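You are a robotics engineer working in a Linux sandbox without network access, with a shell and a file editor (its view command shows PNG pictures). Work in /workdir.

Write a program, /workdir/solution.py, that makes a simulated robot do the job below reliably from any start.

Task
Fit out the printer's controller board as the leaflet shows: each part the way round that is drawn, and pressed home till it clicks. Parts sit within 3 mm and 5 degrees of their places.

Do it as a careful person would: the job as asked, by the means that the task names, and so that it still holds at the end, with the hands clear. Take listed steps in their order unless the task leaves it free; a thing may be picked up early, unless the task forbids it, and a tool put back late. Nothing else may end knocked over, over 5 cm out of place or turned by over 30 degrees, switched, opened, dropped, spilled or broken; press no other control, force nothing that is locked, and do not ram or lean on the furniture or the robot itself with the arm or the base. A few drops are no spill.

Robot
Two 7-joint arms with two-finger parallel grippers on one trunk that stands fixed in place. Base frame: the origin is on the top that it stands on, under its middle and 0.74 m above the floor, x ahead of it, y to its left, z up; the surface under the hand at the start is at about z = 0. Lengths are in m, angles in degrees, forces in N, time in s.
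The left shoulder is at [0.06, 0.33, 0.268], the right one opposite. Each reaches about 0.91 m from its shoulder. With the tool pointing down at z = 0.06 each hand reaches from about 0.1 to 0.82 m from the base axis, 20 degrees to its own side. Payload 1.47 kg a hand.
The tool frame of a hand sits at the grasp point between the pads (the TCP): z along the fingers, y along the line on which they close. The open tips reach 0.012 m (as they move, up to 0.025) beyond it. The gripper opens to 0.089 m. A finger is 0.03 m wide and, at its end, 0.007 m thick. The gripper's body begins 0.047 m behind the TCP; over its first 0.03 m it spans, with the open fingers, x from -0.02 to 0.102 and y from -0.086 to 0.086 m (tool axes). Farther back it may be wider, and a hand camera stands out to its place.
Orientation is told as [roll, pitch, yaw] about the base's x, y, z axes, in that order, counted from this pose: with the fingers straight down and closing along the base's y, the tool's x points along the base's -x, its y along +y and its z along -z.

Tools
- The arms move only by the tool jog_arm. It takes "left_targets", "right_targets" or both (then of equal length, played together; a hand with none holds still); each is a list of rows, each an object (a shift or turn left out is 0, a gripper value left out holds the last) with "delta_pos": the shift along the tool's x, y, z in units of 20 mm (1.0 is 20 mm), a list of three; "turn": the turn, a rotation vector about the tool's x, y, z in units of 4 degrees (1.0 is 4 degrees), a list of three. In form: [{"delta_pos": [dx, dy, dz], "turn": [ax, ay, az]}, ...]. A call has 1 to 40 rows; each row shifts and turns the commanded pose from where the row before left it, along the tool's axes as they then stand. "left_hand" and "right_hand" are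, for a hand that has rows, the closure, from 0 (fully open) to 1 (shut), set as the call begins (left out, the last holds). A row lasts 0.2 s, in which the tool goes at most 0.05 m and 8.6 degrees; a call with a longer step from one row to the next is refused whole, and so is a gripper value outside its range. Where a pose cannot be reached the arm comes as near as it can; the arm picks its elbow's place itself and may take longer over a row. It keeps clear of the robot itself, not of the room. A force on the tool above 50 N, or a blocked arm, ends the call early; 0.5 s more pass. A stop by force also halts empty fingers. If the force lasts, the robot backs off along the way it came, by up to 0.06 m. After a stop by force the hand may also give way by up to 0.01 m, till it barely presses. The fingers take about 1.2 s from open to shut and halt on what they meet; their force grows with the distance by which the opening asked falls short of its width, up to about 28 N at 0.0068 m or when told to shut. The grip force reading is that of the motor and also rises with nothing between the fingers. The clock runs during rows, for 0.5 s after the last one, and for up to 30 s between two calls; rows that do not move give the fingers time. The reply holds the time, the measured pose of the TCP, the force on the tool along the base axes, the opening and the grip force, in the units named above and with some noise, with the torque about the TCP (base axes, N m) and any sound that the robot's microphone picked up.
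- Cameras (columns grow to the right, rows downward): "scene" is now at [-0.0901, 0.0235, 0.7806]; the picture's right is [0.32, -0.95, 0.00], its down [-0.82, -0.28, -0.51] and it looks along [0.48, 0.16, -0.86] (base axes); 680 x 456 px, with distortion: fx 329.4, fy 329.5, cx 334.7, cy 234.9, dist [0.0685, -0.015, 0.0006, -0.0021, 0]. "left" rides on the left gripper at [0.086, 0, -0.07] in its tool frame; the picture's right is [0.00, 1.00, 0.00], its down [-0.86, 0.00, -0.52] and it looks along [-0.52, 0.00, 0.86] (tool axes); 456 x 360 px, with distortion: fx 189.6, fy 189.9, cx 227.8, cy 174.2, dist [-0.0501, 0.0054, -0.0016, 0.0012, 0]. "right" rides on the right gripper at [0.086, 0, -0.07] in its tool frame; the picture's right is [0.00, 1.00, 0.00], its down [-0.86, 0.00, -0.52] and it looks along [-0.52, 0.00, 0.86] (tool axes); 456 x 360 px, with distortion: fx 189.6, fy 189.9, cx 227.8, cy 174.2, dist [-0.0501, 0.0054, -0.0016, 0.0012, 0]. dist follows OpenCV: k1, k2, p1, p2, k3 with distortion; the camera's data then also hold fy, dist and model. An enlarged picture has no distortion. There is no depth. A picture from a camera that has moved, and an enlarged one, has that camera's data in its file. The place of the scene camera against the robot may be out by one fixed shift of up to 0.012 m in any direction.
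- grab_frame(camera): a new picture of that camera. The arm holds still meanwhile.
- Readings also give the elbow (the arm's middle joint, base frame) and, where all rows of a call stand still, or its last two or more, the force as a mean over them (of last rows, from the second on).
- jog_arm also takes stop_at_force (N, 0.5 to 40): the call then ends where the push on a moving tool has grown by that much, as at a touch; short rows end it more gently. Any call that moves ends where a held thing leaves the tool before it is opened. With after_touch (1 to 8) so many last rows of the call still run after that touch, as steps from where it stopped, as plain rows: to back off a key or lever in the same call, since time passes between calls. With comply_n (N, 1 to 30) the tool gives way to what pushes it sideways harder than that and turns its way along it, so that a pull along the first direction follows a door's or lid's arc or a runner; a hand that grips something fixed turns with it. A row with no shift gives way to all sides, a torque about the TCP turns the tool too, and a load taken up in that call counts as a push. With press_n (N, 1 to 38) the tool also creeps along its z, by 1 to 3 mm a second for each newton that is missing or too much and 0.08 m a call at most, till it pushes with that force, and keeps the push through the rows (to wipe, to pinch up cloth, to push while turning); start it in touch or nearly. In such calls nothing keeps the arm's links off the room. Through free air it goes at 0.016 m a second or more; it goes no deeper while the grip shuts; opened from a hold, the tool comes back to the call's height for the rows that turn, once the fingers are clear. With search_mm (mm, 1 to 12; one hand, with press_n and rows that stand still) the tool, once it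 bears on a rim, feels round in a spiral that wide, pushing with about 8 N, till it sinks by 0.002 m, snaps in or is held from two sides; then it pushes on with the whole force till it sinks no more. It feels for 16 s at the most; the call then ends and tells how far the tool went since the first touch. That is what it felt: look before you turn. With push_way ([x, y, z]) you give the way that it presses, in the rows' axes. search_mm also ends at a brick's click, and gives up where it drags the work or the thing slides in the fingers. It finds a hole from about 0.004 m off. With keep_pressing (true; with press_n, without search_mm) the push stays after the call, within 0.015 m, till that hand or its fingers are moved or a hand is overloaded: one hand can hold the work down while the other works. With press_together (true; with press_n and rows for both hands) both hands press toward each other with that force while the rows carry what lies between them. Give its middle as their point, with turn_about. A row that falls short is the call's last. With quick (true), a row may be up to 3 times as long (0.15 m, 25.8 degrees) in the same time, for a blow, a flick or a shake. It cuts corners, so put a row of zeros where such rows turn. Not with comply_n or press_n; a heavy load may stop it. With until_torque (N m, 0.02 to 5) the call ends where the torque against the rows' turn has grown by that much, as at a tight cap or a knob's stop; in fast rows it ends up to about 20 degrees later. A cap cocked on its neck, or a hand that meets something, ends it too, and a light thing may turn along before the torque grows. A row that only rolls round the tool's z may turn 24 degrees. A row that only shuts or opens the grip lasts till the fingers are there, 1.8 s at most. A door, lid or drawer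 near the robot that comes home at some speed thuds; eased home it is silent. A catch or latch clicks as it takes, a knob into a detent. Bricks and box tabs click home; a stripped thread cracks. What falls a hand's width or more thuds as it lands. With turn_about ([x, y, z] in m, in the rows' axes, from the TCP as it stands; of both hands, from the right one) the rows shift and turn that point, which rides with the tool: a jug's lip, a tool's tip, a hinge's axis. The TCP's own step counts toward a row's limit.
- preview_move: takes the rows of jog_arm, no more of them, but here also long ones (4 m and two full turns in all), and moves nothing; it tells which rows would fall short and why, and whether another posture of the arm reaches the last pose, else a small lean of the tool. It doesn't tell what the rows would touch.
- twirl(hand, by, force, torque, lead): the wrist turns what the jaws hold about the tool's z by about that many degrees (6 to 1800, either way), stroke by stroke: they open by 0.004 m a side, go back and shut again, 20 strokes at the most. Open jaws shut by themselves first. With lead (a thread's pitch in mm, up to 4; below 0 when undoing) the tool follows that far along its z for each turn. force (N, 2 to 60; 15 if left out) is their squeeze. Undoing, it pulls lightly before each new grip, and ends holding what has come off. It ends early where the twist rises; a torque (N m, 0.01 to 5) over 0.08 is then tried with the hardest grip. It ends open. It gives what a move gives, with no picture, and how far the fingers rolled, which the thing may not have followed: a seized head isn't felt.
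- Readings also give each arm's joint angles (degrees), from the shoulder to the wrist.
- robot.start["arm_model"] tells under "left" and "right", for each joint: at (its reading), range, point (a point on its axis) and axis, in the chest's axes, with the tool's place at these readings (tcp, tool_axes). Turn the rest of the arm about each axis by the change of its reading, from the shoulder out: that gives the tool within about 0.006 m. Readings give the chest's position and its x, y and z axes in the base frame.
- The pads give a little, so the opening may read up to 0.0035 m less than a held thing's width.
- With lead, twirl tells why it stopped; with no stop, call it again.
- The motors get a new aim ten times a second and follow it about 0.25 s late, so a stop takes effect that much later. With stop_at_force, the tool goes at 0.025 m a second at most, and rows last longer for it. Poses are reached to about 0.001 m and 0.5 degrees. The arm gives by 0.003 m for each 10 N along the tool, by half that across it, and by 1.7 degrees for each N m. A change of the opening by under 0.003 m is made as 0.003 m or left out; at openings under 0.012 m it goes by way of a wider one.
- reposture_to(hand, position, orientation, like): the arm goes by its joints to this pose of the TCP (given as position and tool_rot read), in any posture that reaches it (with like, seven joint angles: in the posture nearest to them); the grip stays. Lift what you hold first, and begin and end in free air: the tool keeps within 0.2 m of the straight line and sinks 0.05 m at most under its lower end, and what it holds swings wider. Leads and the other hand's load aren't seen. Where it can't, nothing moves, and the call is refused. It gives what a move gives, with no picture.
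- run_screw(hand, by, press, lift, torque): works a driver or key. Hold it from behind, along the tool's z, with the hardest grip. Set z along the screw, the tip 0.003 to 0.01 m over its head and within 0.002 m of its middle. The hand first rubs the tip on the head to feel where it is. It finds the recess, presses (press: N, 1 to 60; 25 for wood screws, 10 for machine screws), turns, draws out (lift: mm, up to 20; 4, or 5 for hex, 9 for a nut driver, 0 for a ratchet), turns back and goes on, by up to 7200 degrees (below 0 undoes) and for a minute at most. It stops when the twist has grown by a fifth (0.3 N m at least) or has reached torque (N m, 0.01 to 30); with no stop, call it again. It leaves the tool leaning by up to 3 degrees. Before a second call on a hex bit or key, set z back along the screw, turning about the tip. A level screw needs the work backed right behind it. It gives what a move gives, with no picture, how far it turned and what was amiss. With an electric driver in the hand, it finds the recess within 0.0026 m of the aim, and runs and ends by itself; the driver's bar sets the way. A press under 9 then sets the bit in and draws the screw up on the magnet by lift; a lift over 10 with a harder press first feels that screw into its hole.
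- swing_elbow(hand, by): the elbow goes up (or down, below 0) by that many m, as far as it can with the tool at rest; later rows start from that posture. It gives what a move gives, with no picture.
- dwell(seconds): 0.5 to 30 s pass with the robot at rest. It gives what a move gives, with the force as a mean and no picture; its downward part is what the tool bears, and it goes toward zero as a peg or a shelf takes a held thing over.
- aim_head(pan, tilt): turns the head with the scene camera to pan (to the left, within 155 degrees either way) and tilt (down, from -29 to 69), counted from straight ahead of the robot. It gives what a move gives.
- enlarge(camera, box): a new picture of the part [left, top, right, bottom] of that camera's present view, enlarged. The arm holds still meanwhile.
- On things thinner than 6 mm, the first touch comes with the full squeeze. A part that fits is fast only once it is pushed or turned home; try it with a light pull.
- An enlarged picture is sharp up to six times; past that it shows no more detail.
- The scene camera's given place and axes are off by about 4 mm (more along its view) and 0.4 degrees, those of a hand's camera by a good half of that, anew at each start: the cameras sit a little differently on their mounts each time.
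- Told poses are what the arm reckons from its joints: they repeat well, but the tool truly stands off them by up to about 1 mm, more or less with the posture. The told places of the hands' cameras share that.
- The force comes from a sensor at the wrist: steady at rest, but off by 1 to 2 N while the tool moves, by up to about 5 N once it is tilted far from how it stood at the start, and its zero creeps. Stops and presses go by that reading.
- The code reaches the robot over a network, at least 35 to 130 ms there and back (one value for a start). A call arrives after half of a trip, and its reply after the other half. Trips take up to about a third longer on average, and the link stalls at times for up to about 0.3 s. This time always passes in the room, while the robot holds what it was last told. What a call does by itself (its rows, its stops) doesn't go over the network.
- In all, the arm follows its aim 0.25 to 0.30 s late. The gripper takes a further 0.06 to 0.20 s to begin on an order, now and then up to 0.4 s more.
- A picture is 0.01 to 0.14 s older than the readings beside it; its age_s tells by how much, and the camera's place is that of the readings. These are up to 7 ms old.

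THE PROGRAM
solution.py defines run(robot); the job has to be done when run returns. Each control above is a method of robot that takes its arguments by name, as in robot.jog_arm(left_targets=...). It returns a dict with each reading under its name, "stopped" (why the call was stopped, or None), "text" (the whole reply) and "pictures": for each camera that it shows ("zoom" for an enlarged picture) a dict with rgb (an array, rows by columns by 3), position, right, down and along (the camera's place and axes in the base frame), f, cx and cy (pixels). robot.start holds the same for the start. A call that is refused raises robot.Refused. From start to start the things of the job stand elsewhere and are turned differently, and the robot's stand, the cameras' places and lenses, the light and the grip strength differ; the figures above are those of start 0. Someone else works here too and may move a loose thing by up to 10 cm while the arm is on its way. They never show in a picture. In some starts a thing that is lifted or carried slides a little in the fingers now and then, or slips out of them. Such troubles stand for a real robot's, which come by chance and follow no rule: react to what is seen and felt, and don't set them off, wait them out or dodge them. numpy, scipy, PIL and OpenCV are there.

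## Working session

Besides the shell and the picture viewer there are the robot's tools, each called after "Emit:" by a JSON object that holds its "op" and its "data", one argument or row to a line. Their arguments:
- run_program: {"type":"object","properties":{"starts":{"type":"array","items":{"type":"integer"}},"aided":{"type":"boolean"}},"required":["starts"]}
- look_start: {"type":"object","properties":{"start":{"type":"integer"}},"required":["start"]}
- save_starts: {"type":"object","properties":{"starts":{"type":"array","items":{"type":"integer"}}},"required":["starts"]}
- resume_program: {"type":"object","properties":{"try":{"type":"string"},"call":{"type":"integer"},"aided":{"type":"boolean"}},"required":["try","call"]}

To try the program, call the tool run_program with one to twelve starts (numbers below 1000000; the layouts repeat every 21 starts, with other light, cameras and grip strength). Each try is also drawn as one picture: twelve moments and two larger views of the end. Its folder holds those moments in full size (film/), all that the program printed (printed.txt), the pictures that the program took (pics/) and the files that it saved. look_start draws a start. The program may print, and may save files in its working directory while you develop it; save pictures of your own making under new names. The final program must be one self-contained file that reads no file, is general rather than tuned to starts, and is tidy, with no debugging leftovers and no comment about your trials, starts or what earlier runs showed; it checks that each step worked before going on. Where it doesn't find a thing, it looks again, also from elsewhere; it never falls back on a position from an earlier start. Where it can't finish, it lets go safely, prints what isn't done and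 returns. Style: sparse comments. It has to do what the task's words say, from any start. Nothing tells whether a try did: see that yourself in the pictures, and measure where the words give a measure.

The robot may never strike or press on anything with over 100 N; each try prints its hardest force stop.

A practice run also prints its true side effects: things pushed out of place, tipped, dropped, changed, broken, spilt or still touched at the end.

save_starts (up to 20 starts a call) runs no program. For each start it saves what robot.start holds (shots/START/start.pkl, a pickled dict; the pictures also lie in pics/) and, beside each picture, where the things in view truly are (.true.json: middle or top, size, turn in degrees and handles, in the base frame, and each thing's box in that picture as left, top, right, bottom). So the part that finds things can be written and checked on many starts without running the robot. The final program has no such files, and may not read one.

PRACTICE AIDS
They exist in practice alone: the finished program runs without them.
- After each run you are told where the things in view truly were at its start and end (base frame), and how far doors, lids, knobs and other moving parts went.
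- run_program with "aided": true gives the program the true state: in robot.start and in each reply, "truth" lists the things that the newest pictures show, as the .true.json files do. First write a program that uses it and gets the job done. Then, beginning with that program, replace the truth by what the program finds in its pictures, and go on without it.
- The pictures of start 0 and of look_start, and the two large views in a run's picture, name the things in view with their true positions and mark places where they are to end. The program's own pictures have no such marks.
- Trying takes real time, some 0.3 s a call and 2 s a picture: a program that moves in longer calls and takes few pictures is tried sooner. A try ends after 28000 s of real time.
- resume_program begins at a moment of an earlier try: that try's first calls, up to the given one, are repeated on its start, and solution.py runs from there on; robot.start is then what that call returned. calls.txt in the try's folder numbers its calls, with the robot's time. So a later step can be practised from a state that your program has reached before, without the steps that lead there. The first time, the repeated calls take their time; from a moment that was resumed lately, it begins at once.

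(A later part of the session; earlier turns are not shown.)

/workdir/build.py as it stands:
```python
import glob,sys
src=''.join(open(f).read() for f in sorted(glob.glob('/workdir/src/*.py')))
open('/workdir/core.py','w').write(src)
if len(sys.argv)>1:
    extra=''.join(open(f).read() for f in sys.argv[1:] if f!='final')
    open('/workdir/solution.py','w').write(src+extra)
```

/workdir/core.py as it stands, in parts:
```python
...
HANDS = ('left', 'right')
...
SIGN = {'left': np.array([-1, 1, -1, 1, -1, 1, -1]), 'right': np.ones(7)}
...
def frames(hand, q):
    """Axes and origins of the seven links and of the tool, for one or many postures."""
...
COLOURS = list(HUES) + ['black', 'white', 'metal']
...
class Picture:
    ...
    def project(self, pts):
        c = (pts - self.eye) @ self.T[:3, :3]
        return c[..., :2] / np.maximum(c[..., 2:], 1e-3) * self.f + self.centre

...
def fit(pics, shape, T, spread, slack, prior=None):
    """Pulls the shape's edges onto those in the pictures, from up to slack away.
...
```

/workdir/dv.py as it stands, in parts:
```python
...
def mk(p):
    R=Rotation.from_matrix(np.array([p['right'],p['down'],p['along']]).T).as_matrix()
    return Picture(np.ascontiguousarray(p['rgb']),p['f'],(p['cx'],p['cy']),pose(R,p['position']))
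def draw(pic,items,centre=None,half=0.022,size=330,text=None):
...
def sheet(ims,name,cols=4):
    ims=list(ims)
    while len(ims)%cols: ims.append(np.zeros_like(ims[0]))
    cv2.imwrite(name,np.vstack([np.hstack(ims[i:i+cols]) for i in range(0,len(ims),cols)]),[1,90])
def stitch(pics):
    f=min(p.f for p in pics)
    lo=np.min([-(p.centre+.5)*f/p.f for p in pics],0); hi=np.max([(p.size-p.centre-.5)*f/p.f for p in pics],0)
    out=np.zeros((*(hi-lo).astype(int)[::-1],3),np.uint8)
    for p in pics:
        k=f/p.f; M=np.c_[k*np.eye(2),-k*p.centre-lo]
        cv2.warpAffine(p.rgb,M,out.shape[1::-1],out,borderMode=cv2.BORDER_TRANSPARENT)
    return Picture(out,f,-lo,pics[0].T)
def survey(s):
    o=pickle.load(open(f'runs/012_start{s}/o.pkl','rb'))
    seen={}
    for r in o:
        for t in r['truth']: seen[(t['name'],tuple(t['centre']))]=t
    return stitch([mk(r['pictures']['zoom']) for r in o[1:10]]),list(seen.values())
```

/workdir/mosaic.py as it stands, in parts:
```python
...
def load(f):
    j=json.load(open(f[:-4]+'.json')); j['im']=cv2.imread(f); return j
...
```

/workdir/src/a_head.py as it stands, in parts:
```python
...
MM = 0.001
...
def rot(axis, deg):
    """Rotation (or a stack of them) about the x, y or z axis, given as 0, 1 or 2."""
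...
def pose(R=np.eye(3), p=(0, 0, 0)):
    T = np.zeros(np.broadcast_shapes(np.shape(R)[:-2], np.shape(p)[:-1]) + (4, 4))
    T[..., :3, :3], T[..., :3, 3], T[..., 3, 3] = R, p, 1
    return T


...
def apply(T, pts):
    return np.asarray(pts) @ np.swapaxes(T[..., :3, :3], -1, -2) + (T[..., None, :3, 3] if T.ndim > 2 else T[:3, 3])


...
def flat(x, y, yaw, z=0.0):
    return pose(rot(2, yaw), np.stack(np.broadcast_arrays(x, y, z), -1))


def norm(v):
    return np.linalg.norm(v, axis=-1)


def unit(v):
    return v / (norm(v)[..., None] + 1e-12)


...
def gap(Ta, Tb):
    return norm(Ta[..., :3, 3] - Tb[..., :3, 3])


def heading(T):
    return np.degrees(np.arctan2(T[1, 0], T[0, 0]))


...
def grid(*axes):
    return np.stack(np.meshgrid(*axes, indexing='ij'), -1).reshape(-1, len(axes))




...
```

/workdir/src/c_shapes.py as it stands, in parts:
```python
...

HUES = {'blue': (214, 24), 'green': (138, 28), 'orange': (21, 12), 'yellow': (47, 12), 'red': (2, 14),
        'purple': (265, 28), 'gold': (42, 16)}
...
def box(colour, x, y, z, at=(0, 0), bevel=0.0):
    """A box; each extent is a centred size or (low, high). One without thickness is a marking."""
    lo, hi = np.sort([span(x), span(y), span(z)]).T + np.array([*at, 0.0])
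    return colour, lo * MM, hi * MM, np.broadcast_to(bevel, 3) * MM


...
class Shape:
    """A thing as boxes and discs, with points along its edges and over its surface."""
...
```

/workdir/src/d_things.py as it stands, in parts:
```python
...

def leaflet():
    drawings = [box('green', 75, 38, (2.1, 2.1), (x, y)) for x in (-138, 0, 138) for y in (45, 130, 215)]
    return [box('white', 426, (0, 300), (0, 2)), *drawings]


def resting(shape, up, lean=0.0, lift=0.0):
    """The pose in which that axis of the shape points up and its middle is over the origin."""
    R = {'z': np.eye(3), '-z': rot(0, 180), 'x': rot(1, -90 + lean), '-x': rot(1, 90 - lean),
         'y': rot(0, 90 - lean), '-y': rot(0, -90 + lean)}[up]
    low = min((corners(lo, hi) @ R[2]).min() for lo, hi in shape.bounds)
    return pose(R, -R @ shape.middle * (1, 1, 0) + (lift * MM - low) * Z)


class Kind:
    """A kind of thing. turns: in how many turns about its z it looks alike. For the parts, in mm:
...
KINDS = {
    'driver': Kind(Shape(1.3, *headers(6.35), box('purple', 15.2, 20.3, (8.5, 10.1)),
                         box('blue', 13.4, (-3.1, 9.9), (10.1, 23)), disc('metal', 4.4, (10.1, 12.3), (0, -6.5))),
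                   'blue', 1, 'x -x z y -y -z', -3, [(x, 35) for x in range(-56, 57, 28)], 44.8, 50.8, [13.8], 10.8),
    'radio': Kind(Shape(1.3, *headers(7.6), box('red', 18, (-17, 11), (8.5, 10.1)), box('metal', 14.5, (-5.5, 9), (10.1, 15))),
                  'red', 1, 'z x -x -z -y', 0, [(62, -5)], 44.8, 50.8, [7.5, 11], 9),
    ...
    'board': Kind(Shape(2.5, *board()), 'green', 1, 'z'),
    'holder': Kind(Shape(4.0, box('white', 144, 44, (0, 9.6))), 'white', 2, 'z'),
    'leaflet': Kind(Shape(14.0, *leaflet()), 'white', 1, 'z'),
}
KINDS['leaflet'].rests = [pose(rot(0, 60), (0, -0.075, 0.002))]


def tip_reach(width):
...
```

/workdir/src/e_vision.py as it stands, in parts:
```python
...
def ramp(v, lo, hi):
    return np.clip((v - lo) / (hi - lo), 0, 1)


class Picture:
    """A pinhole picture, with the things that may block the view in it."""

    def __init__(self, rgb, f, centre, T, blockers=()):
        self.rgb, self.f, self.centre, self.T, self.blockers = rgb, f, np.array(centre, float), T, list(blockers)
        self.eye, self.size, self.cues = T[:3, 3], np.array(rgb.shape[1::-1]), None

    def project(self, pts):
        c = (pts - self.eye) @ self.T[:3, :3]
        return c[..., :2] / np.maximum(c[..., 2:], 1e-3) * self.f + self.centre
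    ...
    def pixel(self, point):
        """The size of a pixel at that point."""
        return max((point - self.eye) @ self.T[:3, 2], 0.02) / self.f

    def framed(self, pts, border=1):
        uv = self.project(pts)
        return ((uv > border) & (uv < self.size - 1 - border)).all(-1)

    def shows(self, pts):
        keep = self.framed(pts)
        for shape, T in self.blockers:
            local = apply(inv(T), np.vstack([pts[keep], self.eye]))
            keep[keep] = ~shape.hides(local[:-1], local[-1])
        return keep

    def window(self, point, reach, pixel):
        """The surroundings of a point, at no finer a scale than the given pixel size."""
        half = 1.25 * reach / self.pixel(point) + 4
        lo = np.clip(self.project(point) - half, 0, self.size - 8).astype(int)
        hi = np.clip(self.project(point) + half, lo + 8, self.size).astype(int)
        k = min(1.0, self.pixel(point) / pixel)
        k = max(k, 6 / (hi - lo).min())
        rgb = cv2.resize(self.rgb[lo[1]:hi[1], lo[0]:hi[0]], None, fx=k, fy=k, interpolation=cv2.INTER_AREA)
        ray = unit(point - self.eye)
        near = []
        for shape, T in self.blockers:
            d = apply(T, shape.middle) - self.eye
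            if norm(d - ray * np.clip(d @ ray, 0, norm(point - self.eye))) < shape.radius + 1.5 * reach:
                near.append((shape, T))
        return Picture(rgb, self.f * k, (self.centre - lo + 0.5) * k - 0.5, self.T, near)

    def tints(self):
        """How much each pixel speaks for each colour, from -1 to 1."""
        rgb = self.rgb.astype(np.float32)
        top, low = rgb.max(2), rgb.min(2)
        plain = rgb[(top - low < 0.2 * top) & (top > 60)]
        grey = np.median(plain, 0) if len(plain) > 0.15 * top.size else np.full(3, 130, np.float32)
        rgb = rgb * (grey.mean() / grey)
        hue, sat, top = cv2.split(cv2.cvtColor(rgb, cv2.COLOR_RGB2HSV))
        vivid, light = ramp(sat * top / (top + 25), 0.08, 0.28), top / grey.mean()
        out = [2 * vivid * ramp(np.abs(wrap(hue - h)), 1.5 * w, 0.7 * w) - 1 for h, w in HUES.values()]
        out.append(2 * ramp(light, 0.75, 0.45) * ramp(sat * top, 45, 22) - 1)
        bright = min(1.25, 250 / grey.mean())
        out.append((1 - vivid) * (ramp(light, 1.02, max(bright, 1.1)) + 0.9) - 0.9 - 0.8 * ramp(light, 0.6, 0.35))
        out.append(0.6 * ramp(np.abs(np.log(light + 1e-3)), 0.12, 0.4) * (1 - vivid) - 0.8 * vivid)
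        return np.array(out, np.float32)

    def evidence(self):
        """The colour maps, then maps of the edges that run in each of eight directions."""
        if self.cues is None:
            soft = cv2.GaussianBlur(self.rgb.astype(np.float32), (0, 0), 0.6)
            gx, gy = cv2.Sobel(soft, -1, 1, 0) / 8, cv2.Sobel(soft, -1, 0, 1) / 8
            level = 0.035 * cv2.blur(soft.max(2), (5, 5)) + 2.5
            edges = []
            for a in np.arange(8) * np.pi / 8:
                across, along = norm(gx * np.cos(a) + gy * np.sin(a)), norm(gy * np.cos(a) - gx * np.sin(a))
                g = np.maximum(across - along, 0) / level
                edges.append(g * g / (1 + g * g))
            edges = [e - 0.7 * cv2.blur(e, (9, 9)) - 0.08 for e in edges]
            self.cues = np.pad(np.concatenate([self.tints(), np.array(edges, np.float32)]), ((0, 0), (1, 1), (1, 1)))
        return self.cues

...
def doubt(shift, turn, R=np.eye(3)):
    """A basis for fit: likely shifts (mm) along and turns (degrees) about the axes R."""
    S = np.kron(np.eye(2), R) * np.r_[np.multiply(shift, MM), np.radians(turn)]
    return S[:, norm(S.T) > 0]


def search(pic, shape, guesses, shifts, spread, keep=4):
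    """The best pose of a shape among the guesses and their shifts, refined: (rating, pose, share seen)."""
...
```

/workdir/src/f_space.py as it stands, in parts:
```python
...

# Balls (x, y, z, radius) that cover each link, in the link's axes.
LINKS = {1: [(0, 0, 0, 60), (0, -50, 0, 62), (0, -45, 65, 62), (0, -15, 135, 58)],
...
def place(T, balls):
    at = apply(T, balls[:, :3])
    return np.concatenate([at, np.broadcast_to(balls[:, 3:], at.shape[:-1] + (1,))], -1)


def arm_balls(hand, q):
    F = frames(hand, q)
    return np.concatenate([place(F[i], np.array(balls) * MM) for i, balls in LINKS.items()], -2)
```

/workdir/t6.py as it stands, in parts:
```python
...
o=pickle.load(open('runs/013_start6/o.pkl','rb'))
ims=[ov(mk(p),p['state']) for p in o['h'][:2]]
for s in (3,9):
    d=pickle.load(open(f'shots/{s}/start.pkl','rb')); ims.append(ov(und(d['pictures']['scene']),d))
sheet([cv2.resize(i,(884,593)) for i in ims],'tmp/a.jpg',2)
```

View /workdir/tmp/a.jpg

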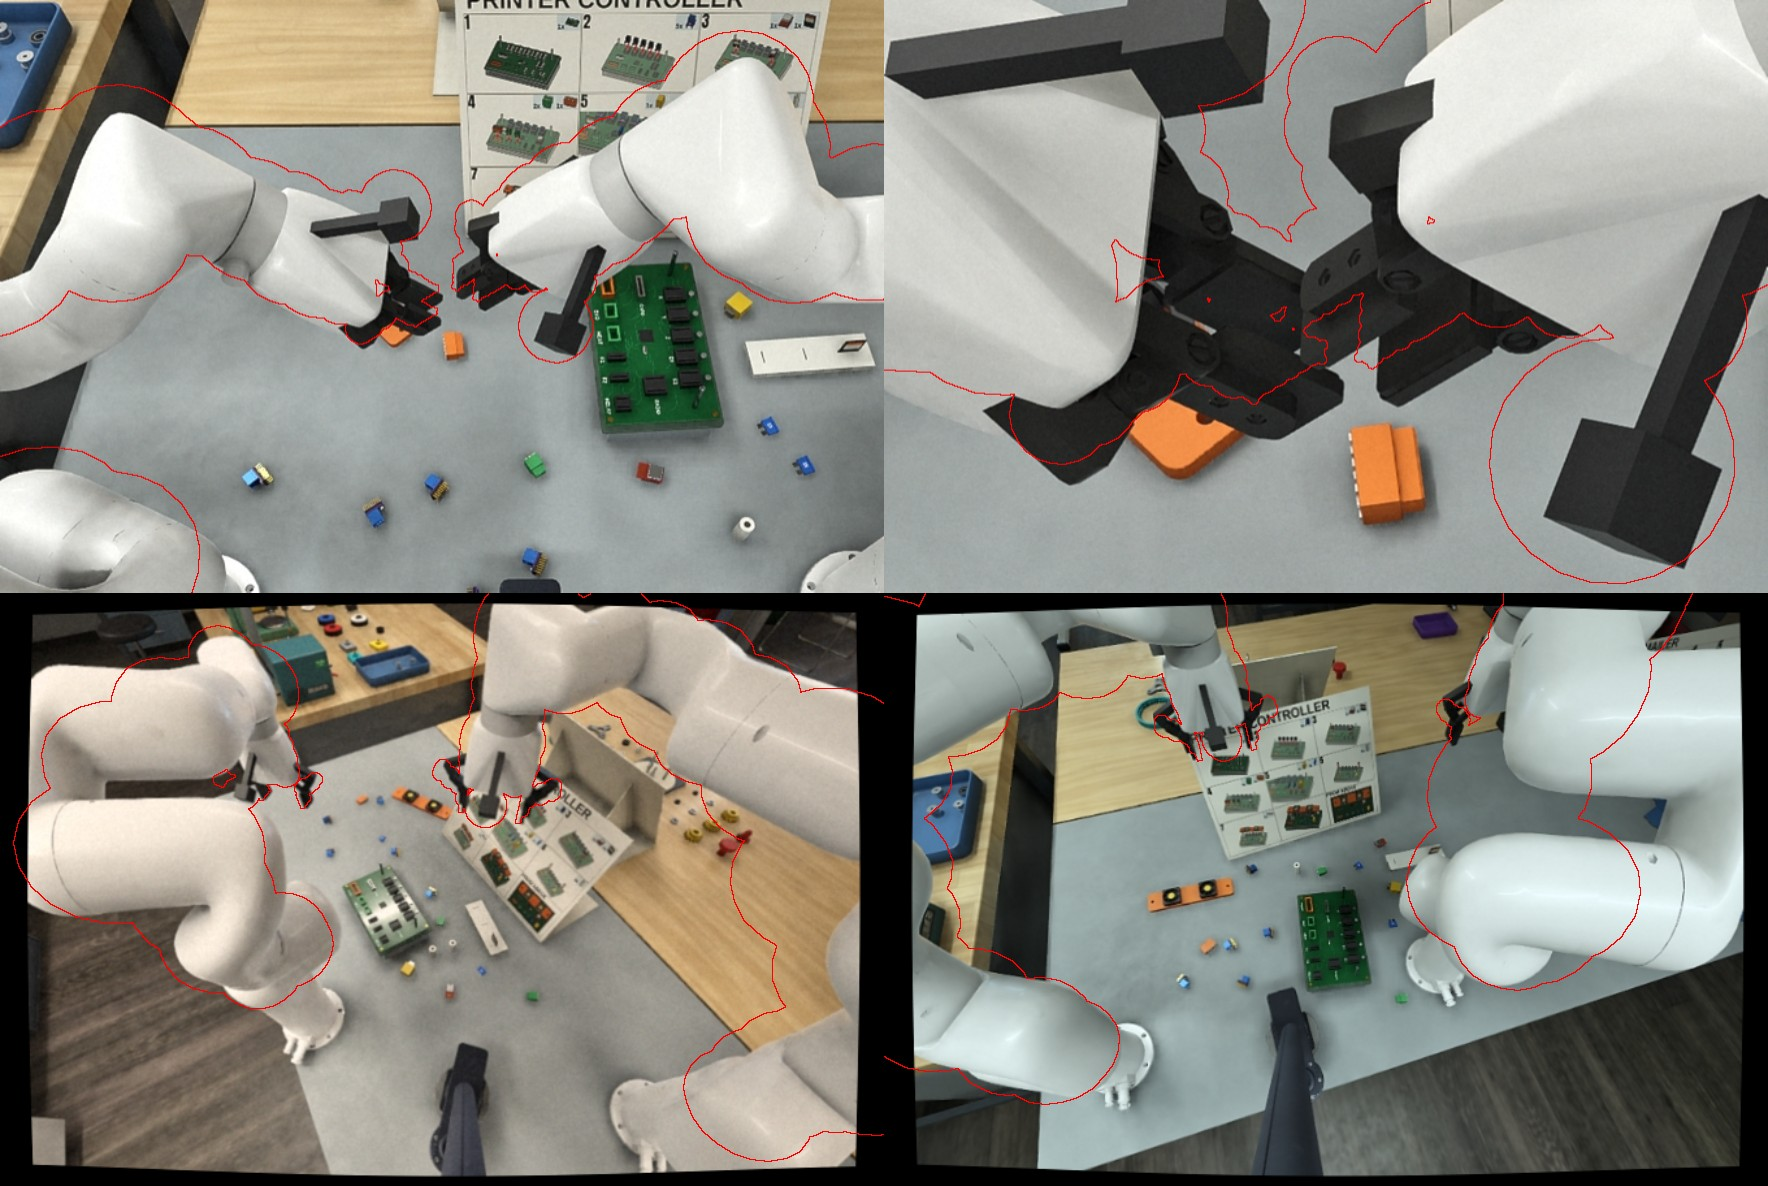

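```bash
cd /workdir && cat > t7.py <<'E'
from dv import *
def und(p):
    K=np.array([[p['f'],0,p['cx']],[0,p['fy'],p['cy']],[0,0,1]]); return mk(dict(p,rgb=cv2.undistort(np.ascontiguousarray(p['rgb']),K,np.array(p['dist']))))
def ov(pic,st,k=1.3):
    im=cv2.resize(np.ascontiguousarray(pic.rgb[...,::-1]),None,fx=k,fy=k)
    def L(a,b,c):
        if ((np.array([a,b])-pic.eye)@pic.T[:3,2]).min()>0.03: cv2.line(im,*[tuple(np.int32(pic.project(p)*k)) for p in (a,b)],c,2)
    for h in HANDS:
        q=st[h+'_joint angles']; F=frames(h,q); print(h,q,F[3][:3,3].round(3),st[h+'_elbow'])
        for a,b in zip(F,F[1:]): L(a[:3,3],b[:3,3],(0,0,255))
        for i in (1,3,5): L(F[i][:3,3],F[i][:3,3]+0.1*F[i][:3,1],(0,200,0))
    return im
ims=[]
for s in (3,9,5,16):
    d=pickle.load(open(f'shots/{s}/start.pkl','rb')); ims.append(ov(und(d['pictures']['scene']),d))
sheet([cv2.resize(i,(750,503)) for i in ims],'tmp/a.jpg',2)
E
python t7.py
```

```text
left [-59.8, -20.1, 31.5, 128.3, 11.1, 69.4, 146.2] [0.054 0.266 0.559] [0.054, 0.266, 0.559]
right [44.0, 6.4, 6.3, 87.4, -0.7, 86.3, -129.6] [ 0.117 -0.267  0.553] [0.117, -0.2668, 0.5529]
left [25.3, 9.7, 16.5, 88.6, -2.8, 82.1, -138.1] [0.143 0.274 0.548] [0.143, 0.2739, 0.548]
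right [-49.1, -36.3, 19.8, 126.1, 11.5, 88.7, 146.8] [-0.014 -0.217  0.533] [-0.0139, -0.217, 0.533]
left [-67.1, -23.5, 32.0, 117.4, 12.3, 83.0, 141.3] [0.056 0.249 0.554] [0.0563, 0.2491, 0.554]
right [32.4, 11.4, 10.1, 91.2, -2.0, 77.6, -137.3] [ 0.147 -0.264  0.545] [0.1469, -0.2641, 0.5452]
left [-48.9, -27.6, 24.0, 132.5, 11.3, 73.4, 149.3] [0.015 0.246 0.55 ] [0.015, 0.2459, 0.5501]
right [46.2, 5.8, 4.2, 96.8, -0.6, 77.4, -129.6] [ 0.114 -0.268  0.554] [0.1139, -0.2682, 0.5543]
```

View /workdir/tmp/a.jpg

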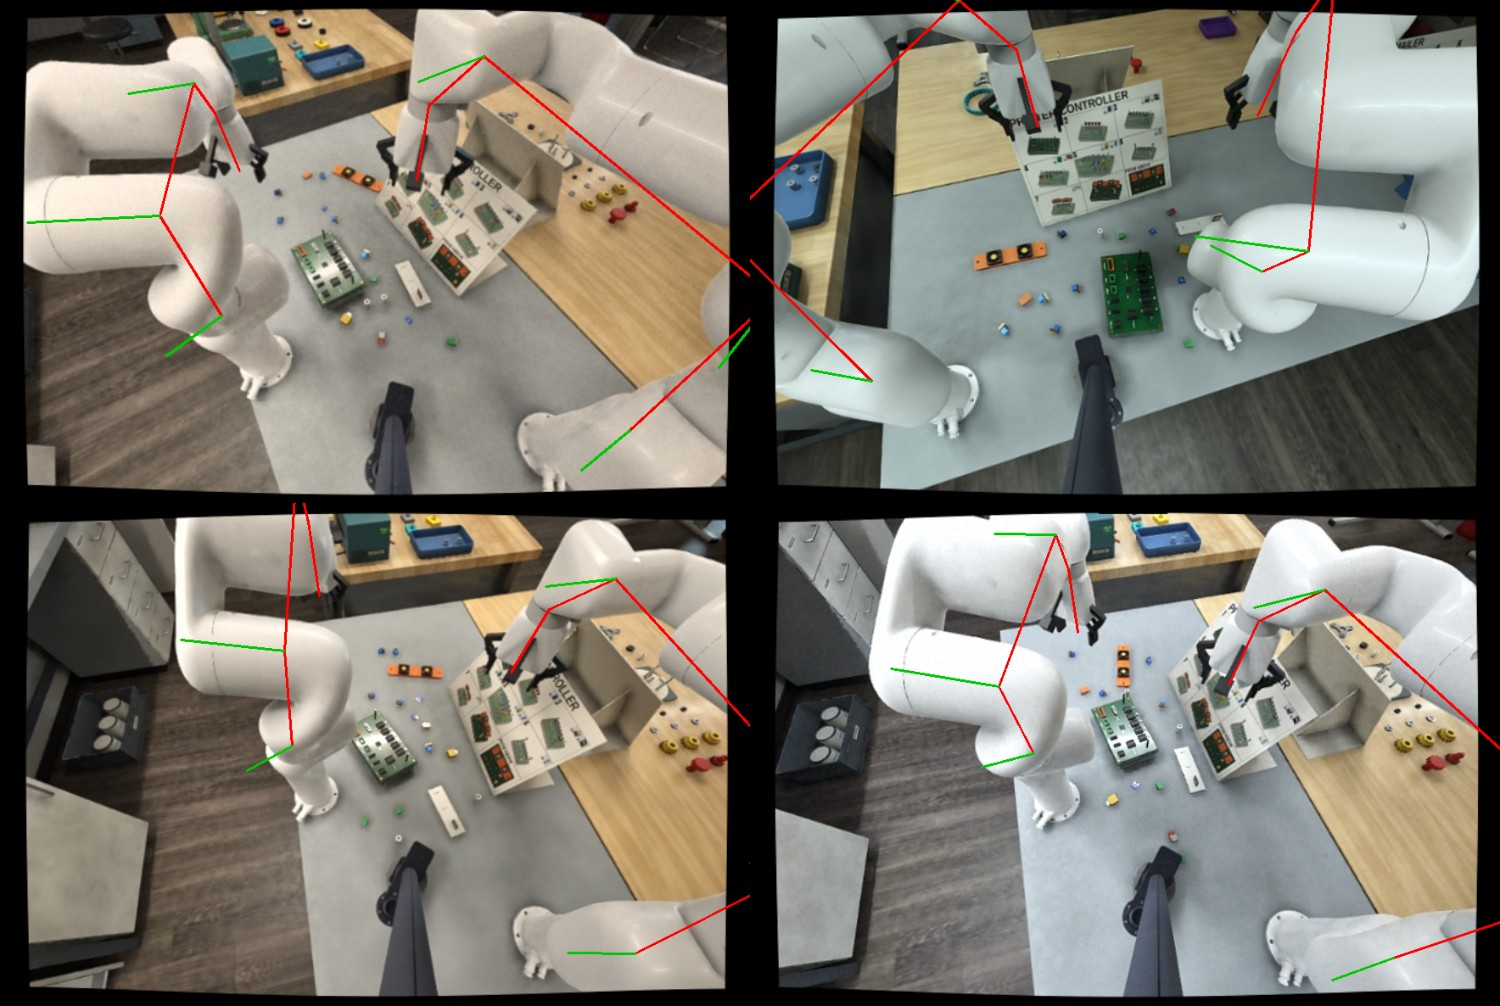

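```bash
cd /workdir && python - <<'E'
s=open('src/f_space.py').read()
a=s.index('# Balls (x'); b=s.index('BODY =')
s=s[:a]+'''# Balls (x, y, z, radius) that cover each link of the left arm, in the link's axes; the right arm is its mirror image.
LINKS = {1: [(0, 0, 0, 58), (0, -55, 0, 58), (0, -50, 65, 60), (0, -15, 135, 58)],
         2: [(0, 0, 195, 52), (25, 0, 250, 54), (52, 0, 293, 52)],
         3: [(0, 45, 0, 50), (0, 88, 0, 50), (-35, 90, 50, 50), (-70, 72, 100, 52), (-77, 20, 122, 54)],
         4: [(0, 0, -160, 46), (0, 25, -105, 50), (0, 52, -50, 44), (0, 50, 0, 46)],
         5: [(0, 0, 0, 46), (-40, 0, 0, 48), (-76, 0, 0, 48), (-76, 0, 50, 46)]}
'''+s[b:]
s=s.replace('''    F = frames(hand, q)
    return np.concatenate([place(F[i], np.array(balls) * MM) for i, balls in LINKS.items()], -2)''','''    F, mirror = frames(hand, q), np.array([1, -SIGN[hand][0], 1, 1]) * MM
    return np.concatenate([place(F[i], balls * mirror) for i, balls in LINKS.items()], -2)''')
open('src/f_space.py','w').write(s)
E
python build.py; sed -i "s/for p in o\['h'\]\[:2\]/for p in o['h'][:1]/; s/for s in (3,9)/for s in (3,9,16)/; s/(884,593)/(750,503)/" t6.py; python t6.py
```

```text
(no output)
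```

View /workdir/tmp/a.jpg

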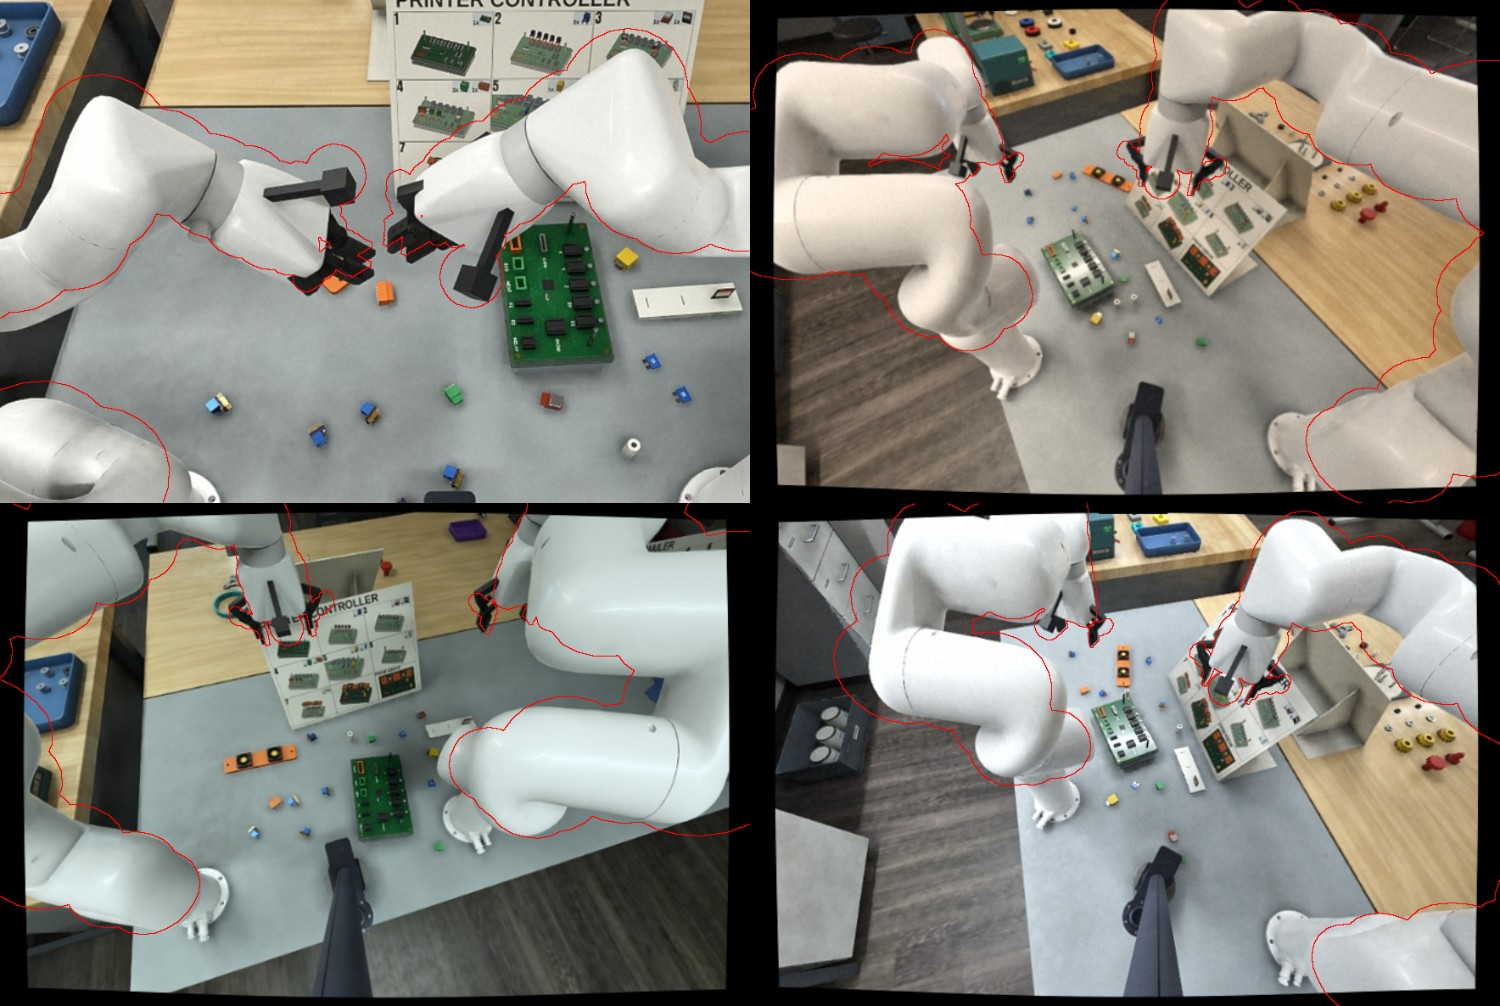

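```bash
cd /workdir && python - <<'E'
s=open('src/f_space.py').read()
s=s.replace("LINKS = {1: [(0, 0, 0, 58), (0, -55, 0, 58),","LINKS = {1: [(0, 0, 0, 58), (0, -60, 0, 62),")
open('src/f_space.py','w').write(s)
s=open('src/e_vision.py').read()
s=s.replace('''    def __init__(self, rgb, f, centre, T, blockers=()):
        self.rgb, self.f, self.centre, self.T, self.blockers = rgb, f, np.array(centre, float), T, list(blockers)
''','''    def __init__(self, rgb, f, centre, T, blockers=(), balls=np.zeros((0, 4))):
        self.rgb, self.f, self.centre, self.T = rgb, f, np.array(centre, float), T
        self.blockers, self.balls = list(blockers), balls
''')
s=s.replace('''        keep = self.framed(pts)
        for shape''','''        keep = self.framed(pts)
        if len(self.balls):
            to, way = self.balls[:, :3] - self.eye, unit(pts - self.eye)
            along = np.clip(way @ to.T, 0, norm(pts - self.eye)[:, None])
            keep &= ((to ** 2).sum(1) - 2 * along * (way @ to.T) + along ** 2 > self.balls[:, 3] ** 2).all(1)
        for shape''')
s=s.replace('''        ray = unit(point - self.eye)
        near = []
        for shape, T in self.blockers:
            d = apply(T, shape.middle) - self.eye
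            if norm(d - ray * np.clip(d @ ray, 0, norm(point - self.eye))) < shape.radius + 1.5 * reach:
                near.append((shape, T))
        return Picture(rgb, self.f * k, (self.centre - lo + 0.5) * k - 0.5, self.T, near)
''','''        ray = unit(point - self.eye)

        def off_line(p):
            return norm(p - self.eye - ray * np.clip((p - self.eye) @ ray, 0, norm(point - self.eye))[..., None])

        near = [(shape, T) for shape, T in self.blockers if off_line(apply(T, shape.middle)) < shape.radius + reach]
        balls = self.balls[off_line(self.balls[:, :3]) < self.balls[:, 3] + reach]
        return Picture(rgb, self.f * k, (self.centre - lo + 0.5) * k - 0.5, self.T, near, balls)
''')
s+='''

def stitch(pics):
    """One picture from tiles that were taken from one place."""
    f = min(p.f for p in pics)
    lo = np.min([-p.centre * f / p.f for p in pics], 0)
    hi = np.max([(p.size - 1 - p.centre) * f / p.f for p in pics], 0)
    rgb = np.zeros((*(hi - lo).astype(int)[::-1], 3), np.uint8)
    rgb[:] = np.median(pics[len(pics) // 2].rgb, (0, 1))
    for p in pics:
        k = f / p.f
        cv2.warpAffine(p.rgb, np.c_[k * np.eye(2), -k * p.centre - lo], rgb.shape[1::-1], rgb, borderMode=cv2.BORDER_TRANSPARENT)
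    return Picture(rgb, f, -lo, pics[0].T, pics[0].blockers, pics[0].balls)


def disc_of_shifts(radius, step):
    shifts = grid(*[np.arange(-np.ceil(radius / step), radius / step + 1) * step] * 2, [0])
    return shifts[norm(shifts) < radius + step / 2]


def locate(pic, name, at, radius, rests=None, keep=4):
    """Searches the table around a place for a thing of this kind: (rating, pose, share seen)."""
    kind = KINDS[name]
    step = max(0.9 * kind.shape.step, 1.2 * pic.pixel(at))
    turn = 360 / kind.turns
    yaws = np.arange(0, turn, turn / np.ceil(turn / np.degrees(2 * step / kind.shape.radius)))
    guesses = np.concatenate([flat(at[0], at[1], yaws) @ rest for rest in rests or kind.rests])
    far = pic.pixel(at) / MM
    return search(pic, kind.shape, guesses, disc_of_shifts(radius, step), doubt((5, 5, 0.5 + far), (0.5, 0.5, 10)), keep)


def hints(pic, name, at, radius):
    """Places on the table, near the given one, where the picture has the colour of this kind; the best first."""
    kind = KINDS[name]
    size = np.prod(np.sort(kind.shape.hi - kind.shape.lo)[1:]) ** 0.5
    cell = size / 12
    height = kind.shape.hi[2] if name in ('pillar', 'board') else 0.008
    side = np.arange(-radius - size, radius + size, cell)
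    cells = (grid(side, side, [height]) + at * (1, 1, 0)).reshape(len(side), len(side), 3)
    small = pic.window(at, 2 * (radius + size), cell)
    plan = cv2.remap(small.rgb, np.float32(small.project(cells)), None, cv2.INTER_LINEAR, borderMode=cv2.BORDER_REPLICATE)
    tints = tints_of(plan)
    if name == 'pillar':
        light = np.log(plan.max(2) + np.float32(10))
        ring = cv2.morphologyEx(light, cv2.MORPH_CLOSE, cv2.getStructuringElement(cv2.MORPH_ELLIPSE, (7, 7)))
        speck = cv2.GaussianBlur(ring - light, (0, 0), 1)
        strength = speck - 3 * cv2.blur(speck, (25, 25)) + 0.2 * cv2.blur(tints[COLOURS.index('white')], (7, 7))
    else:
        tint = tints[COLOURS.index(kind.colour)] / 2 + 0.5
        strength = cv2.GaussianBlur(tint, (0, 0), 3) - cv2.GaussianBlur(tint, (0, 0), 12)
    top = (strength == cv2.dilate(strength, np.ones((9, 9)))) & (strength > 0.04)
    places = cells[top][np.argsort(-strength[top])]
    return places[pic.shows(places) & (norm((places - at)[:, :2]) < radius + cell)]
'''
a=s.index('    def tints(self)'); b=s.index('    def evidence')
body=s[a:b]; s=s[:a]+s[b:]
body=''.join(l[4:] if l.startswith('    ') else l for l in body.splitlines(True)).replace('def tints(self)','def tints_of(rgb)').replace('self.rgb.astype','rgb.astype')
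s=s.replace('class Picture:',body+'\nclass Picture:').replace('self.tints()','tints_of(self.rgb)')
open('src/e_vision.py','w').write(s)
s=open('dv.py').read(); a=s.index('def stitch'); b=s.index('def survey'); open('dv.py','w').write(s[:a]+s[b:])
E
python build.py; cat > t8.py <<'E'
from dv import *
import sys
NM={'motor driver':'driver','blue fuse':'fuse','yellow relay':'relay','radio module':'radio','memory card':'card','controller board':'board'}
C=np.array([0.4,0.05,0])
for s in (0,1,2,4,6,9,11,12,13,14,18,19):
    pic,tr=survey(s); t=time.time(); out=[]
    for name in ('board','driver','fuse','radio','narrow terminal','wide terminal','relay','pillar'):
        H=hints(pic,name,C,0.7)
        rk=[]
        for x in tr:
            if NM.get(x['name'],x['name'])==name:
                d=norm((H-x['centre'])[:,:2]); rk.append(f"{d.argmin()}" if d.min()<(0.05 if name=='board' else 0.022) else 'X')
        out.append(f"{name[:4]}:{','.join(rk)}/{len(H)}")
    print(s,*out,round(time.time()-t,1))
E
python t8.py
```

```text
0 boar:0/1 driv:2,6,0,3,1/17 fuse:4,5/18 radi:2/46 narr:0,1/70 wide:0/109 rela:0/86 pill:1,0/660 2.3
1 boar:X/1 driv:1,5,0,4,2/25 fuse:2,7/29 radi:2/71 narr:1,0/58 wide:0/140 rela:0/73 pill:1,0/577 2.4
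2 boar:0/1 driv:6,4,0,5,1/23 fuse:4,2/31 radi:1/61 narr:0,1/60 wide:0/151 rela:0/72 pill:4,12/591 2.3
4 boar:X/1 driv:2,5,3,4,0/22 fuse:6,0/25 radi:1/41 narr:0,1/64 wide:0/106 rela:0/87 pill:1,0/676 2.3
6 boar:0/3 driv:4,6,5,2,3/25 fuse:3,1/23 radi:0/40 narr:1,0/96 wide:0/110 rela:0/107 pill:4,0/495 2.2
9 boar:0/4 driv:2,5,3,4,6/27 fuse:2,1/33 radi:1/44 narr:1,0/98 wide:0/134 rela:0/114 pill:206,4/513 2.3
11 boar:0/1 driv:0,4,6,5,1/22 fuse:3,2/26 radi:6/43 narr:1,0/70 wide:1/134 rela:0/113 pill:0,5/858 2.2
12 boar:X/1 driv:5,2,4,0,6/21 fuse:3,1/24 radi:3/39 narr:1,0/67 wide:1/120 rela:0/92 pill:0,1/692 2.1
13 boar:0/2 driv:2,4,0,5,1/18 fuse:3,6/18 radi:4/45 narr:0,1/74 wide:0/117 rela:0/91 pill:0,1/656 2.0
14 boar:X/1 driv:5,4,X,1,2/20 fuse:20,3/24 radi:0/44 narr:1,0/65 wide:X/137 rela:0/94 pill:2,0/751 2.1
18 boar:X/1 driv:1,X,4,2,3/19 fuse:5,6/21 radi:2/48 narr:1,0/66 wide:0/120 rela:0/86 pill:1,0/690 2.0
19 boar:0/1 driv:6,4,0,1,2/16 fuse:3,5/19 radi:35/45 narr:0,1/73 wide:0/111 rela:0/92 pill:0,3/844 2.1
```

```bash
cd /workdir && cat > t9.py <<'E'
from dv import *
K=KINDS['leaflet']; ims=[]
for s in (6,9,0,14):
    pic,tr=survey(s); t=time.time()
    res=[locate(pic,'leaflet',np.array([x,y,0]),0.15,keep=1) for x,y in grid(np.arange(0.3,0.8,0.2),np.arange(-0.4,0.5,0.2))]
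    res.sort(key=lambda r:-r[0]); m,T,seen=res[0]
    T,fo=fit([pic],K.shape,T,doubt((10,10,10),(3,3,3)),6*MM)
    print(s,[round(r[0],2) for r in res[:5]],T[:3,3].round(3),heading(T).round(1),T[2,1].round(3),round(time.time()-t,1))
    g=grid(np.arange(320,-20,-.8),np.arange(-230,230,.8))[:,::-1]; P=apply(T,np.c_[g,np.full(len(g),2)]*MM).reshape(425,575,3)
    im=cv2.remap(np.ascontiguousarray(pic.rgb[...,::-1]),np.float32(pic.project(P)),None,cv2.INTER_CUBIC)
    for x in range(-200,201,50): cv2.line(im,(int((x+230)/.8),0),(int((x+230)/.8),424),(0,0,255),1)
    for y in range(0,301,50): cv2.line(im,(0,int((320-y)/.8)),(574,int((320-y)/.8)),(0,0,255),1)
    ims.append(im)
sheet(ims,'tmp/a.jpg',2)
E
python t9.py
```

```text
6 [np.float64(1.14), np.float64(1.09), np.float64(0.7), np.float64(0.64), np.float64(0.31)] [ 0.534 -0.137 -0.008] -89.3 0.845 10.4
9 [np.float64(1.28), np.float64(1.21), np.float64(1.11), np.float64(0.53), np.float64(0.39)] [ 0.468 -0.152  0.004] -83.1 0.859 9.3
0 [np.float64(1.19), np.float64(1.18), np.float64(0.45), np.float64(0.44), np.float64(0.44)] [0.54  0.076 0.   ] -134.4 0.86 8.2
14 [np.float64(1.21), np.float64(1.19), np.float64(0.56), np.float64(0.55), np.float64(0.51)] [0.512 0.06  0.001] -138.6 0.864 8.5
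```

View /workdir/tmp/a.jpg

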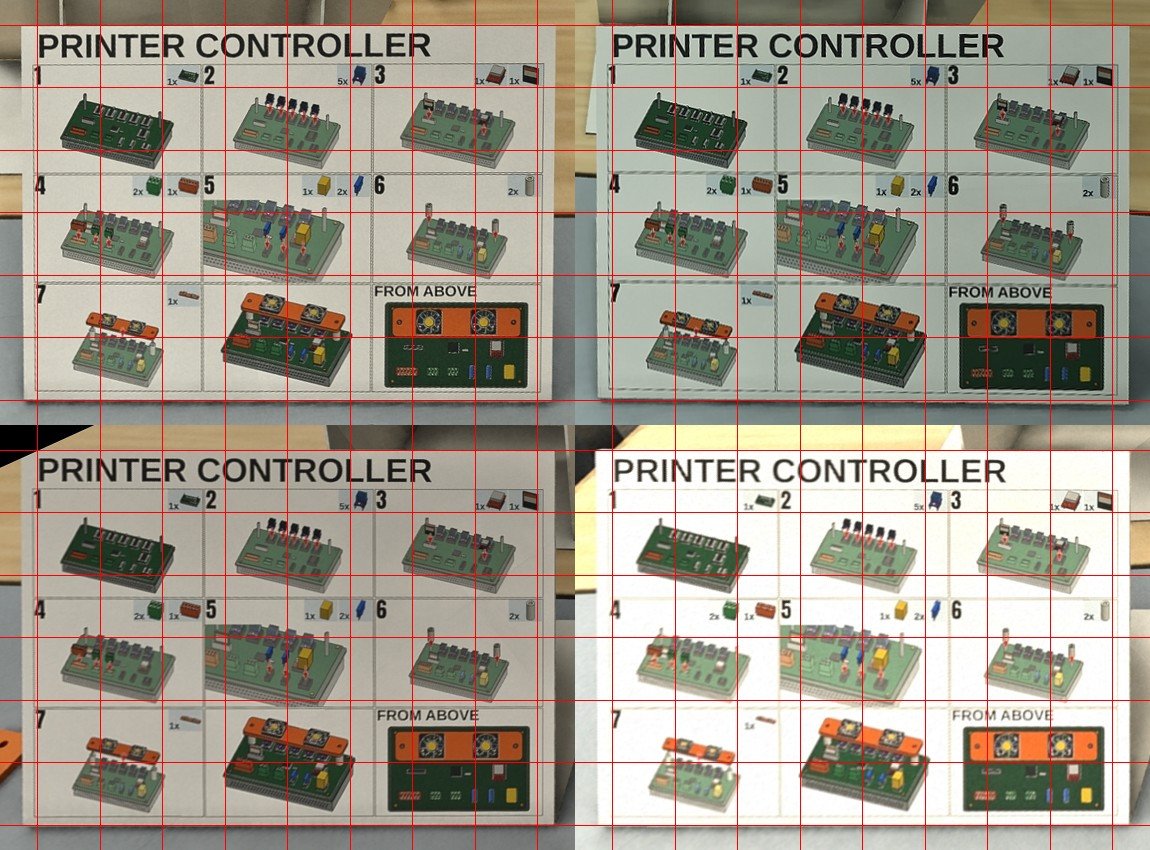

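```bash
cd /workdir && python - <<'E'
s=open('src/d_things.py').read()
a=s.index('def leaflet()'); b=s.index('def resting')
s=s[:a]+'''def leaflet():
    drawings = [(-137, 215, 75, 38), (2, 213, 75, 36), (138, 213, 75, 36), (-140, 124, 75, 36), (-14, 126, 105, 46),
                (140, 120, 70, 32), (-135, 34, 62, 28), (0, 42, 85, 36), (135, 30, 115, 42)]
    cells = [box('white', 135, 87.5, (2.05, 2.05), (x, y)) for x, y in ((-135.5, 49.5), (135.5, 49.5), (0, 137), (-135.5, 224.5), (135.5, 224.5))]
    return [box('white', 426, (0, 300), (0, 2)), box('orange', 112, 22, (2.1, 2.1), (135, 63)), *cells,
            *[box('green', w, h, (2.1, 2.1), (x, y)) for x, y, w, h in drawings]]


def holder():
    slots = [box('black', 1.3, 15, (9.62, 9.62), (x, 0)) for x in (-55, -5.5)]
    return [box('white', 144, 44, (0, 9.6)), box('black', 25, 3.2, (9.62, 9.62), (46.5, 0)), *slots]


'''+s[b:]
s=s.replace("Kind(Shape(4.0, box('white', 144, 44, (0, 9.6))), 'white', 2, 'z')","Kind(Shape(3.0, *holder()), 'white', 1, 'z')").replace("Shape(14.0, *leaflet())","Shape(16.0, *leaflet())")
s=s.replace('''KINDS['leaflet'].rests = [pose(rot(0, 60), (0, -0.075, 0.002))]
''','''KINDS['leaflet'].rests = [pose(rot(0, 60), (0, -0.075, 0.002))]
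CARD_SLOT = pose(p=(0.0465, 0, 0.004))
''')
open('src/d_things.py','w').write(s)
s=open('src/c_shapes.py').read()
s=s.replace("'blue': (214, 24)","'blue': (210, 28)").replace("'orange': (21, 12)","'orange': (23, 13)").replace("'yellow': (47, 12)","'yellow': (50, 14)")
open('src/c_shapes.py','w').write(s)
s=open('src/e_vision.py').read()
s=s[:s.index('def hints(')]+'''def hints(pic, name, at, radius):
    """Places on the table, near the given one, where the picture has the colour of this kind; the best first."""
    kind = KINDS[name]
    specks = kind.colour in ('white', 'black')
    size = 0.022 if specks else np.prod(np.sort(kind.shape.hi - kind.shape.lo)[1:]) ** 0.5
    cell = size / 12
    side = np.arange(-radius - size, radius + size, cell)
    height = {'pillar': 0.036, 'board': 0.04, 'holder': 0.018}.get(name, 0.008)
    cells = (grid(side, side, [height]) + at * (1, 1, 0)).reshape(len(side), len(side), 3)
    small = pic.window(at, 2 * (radius + size), cell)
    plan = cv2.remap(small.rgb, np.float32(small.project(cells)), None, cv2.INTER_LINEAR, borderMode=cv2.BORDER_REPLICATE)
    tints = tints_of(plan) / 2 + 0.5
    if specks:
        light = np.log(plan.max(2) + np.float32(10))
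        speck = cv2.morphologyEx(light, cv2.MORPH_CLOSE, cv2.getStructuringElement(cv2.MORPH_ELLIPSE, (7, 7))) - light
        strength = cv2.GaussianBlur(speck + 0.3 * tints[COLOURS.index('black')] * (name != 'pillar'), (0, 0), 1)
        strength -= 2 * cv2.blur(speck, (25, 25))
    else:
        tint = tints[COLOURS.index(kind.colour)]
        strength = cv2.GaussianBlur(tint, (0, 0), 3) - cv2.GaussianBlur(tint, (0, 0), 12)
    if size < 0.05:
        strength *= ramp(cv2.blur(1 - tints[:len(HUES) + 1].max(0), (37, 37)), 0.25, 0.6)
    top = (strength == cv2.dilate(strength, np.ones((9, 9)))) & (strength > 0.03)
    places = cells[top][np.argsort(-strength[top])]
    return places[pic.shows(places) & (norm((places - at)[:, :2]) < radius + cell)]
'''
open('src/e_vision.py','w').write(s)
E
python build.py; cat > t9.py <<'E'
from dv import *
import sys
C=np.array([0.4,0.05,0]); ims=[]
for s in map(int,sys.argv[1:]):
    pic,tr=survey(s); t=time.time(); out=[]
    res=[locate(pic,'leaflet',np.array([x,y,0]),0.15,keep=1) for x,y in grid(np.arange(0.3,0.8,0.2),np.arange(-0.4,0.5,0.2))]
    m,T,seen=max(res,key=lambda r:r[0]); pic.blockers.append((KINDS['leaflet'].shape,T)); out.append(f'leaf {m:.2f} {time.time()-t:.0f}s'); t=time.time()
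    items=[(KINDS['leaflet'].shape,T)]
    for name,n,rad in (('board',3,0.09),('bridge',4,0.08),('holder',12,0.062)):
        K=KINDS[name]; H=hints(pic,name,C,0.7)[:n]
        if name=='holder': H=[h for h in hints(pic,name,C,0.7) if all(norm(h[:2]-apply(T,sh.middle)[:2])>0.1 for sh,T in items[1:])][:n]
        res=[locate(pic,name,h*(1,1,0),rad,K.rests[:1],keep=2) for h in H]
        o=np.argsort([-r[0] for r in res]); m,T,seen=res[o[0]]; items.append((K.shape,T)); 
        far=[res[i][0] for i in o if gap(res[i][1],T)>0.05]
        out.append(f'{name} {m:.2f} (hint {o[0]}, next {far[0] if far else 0:.2f}, seen {seen:.2f}) {time.time()-t:.0f}s'); t=time.time()
        if name!='holder': pic.blockers.append((K.shape,T))
    print(s,*out,sep=' | ',flush=True); pic.blockers=[]
    ims+=[draw(pic,[it],half=0.12,size=220) for it in items[1:]]
sheet(ims,f'tmp/a{sys.argv[1]}.jpg',9)
E
(OMP_NUM_THREADS=1 python t9.py 0 1 2 4 6 9 > tmp/o1 & OMP_NUM_THREADS=1 python t9.py 11 12 13 14 18 19 > tmp/o2; wait; cat tmp/o1 tmp/o2); python -c "
import cv2,numpy as np; cv2.imwrite('tmp/a.jpg',np.vstack([cv2.imread('tmp/a0.jpg'),cv2.imread('tmp/a11.jpg')]))"
```

```text
Still running in the background as job /tmp/bash_jobs.1000/b9b6201a3829 (pid 2737).
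```

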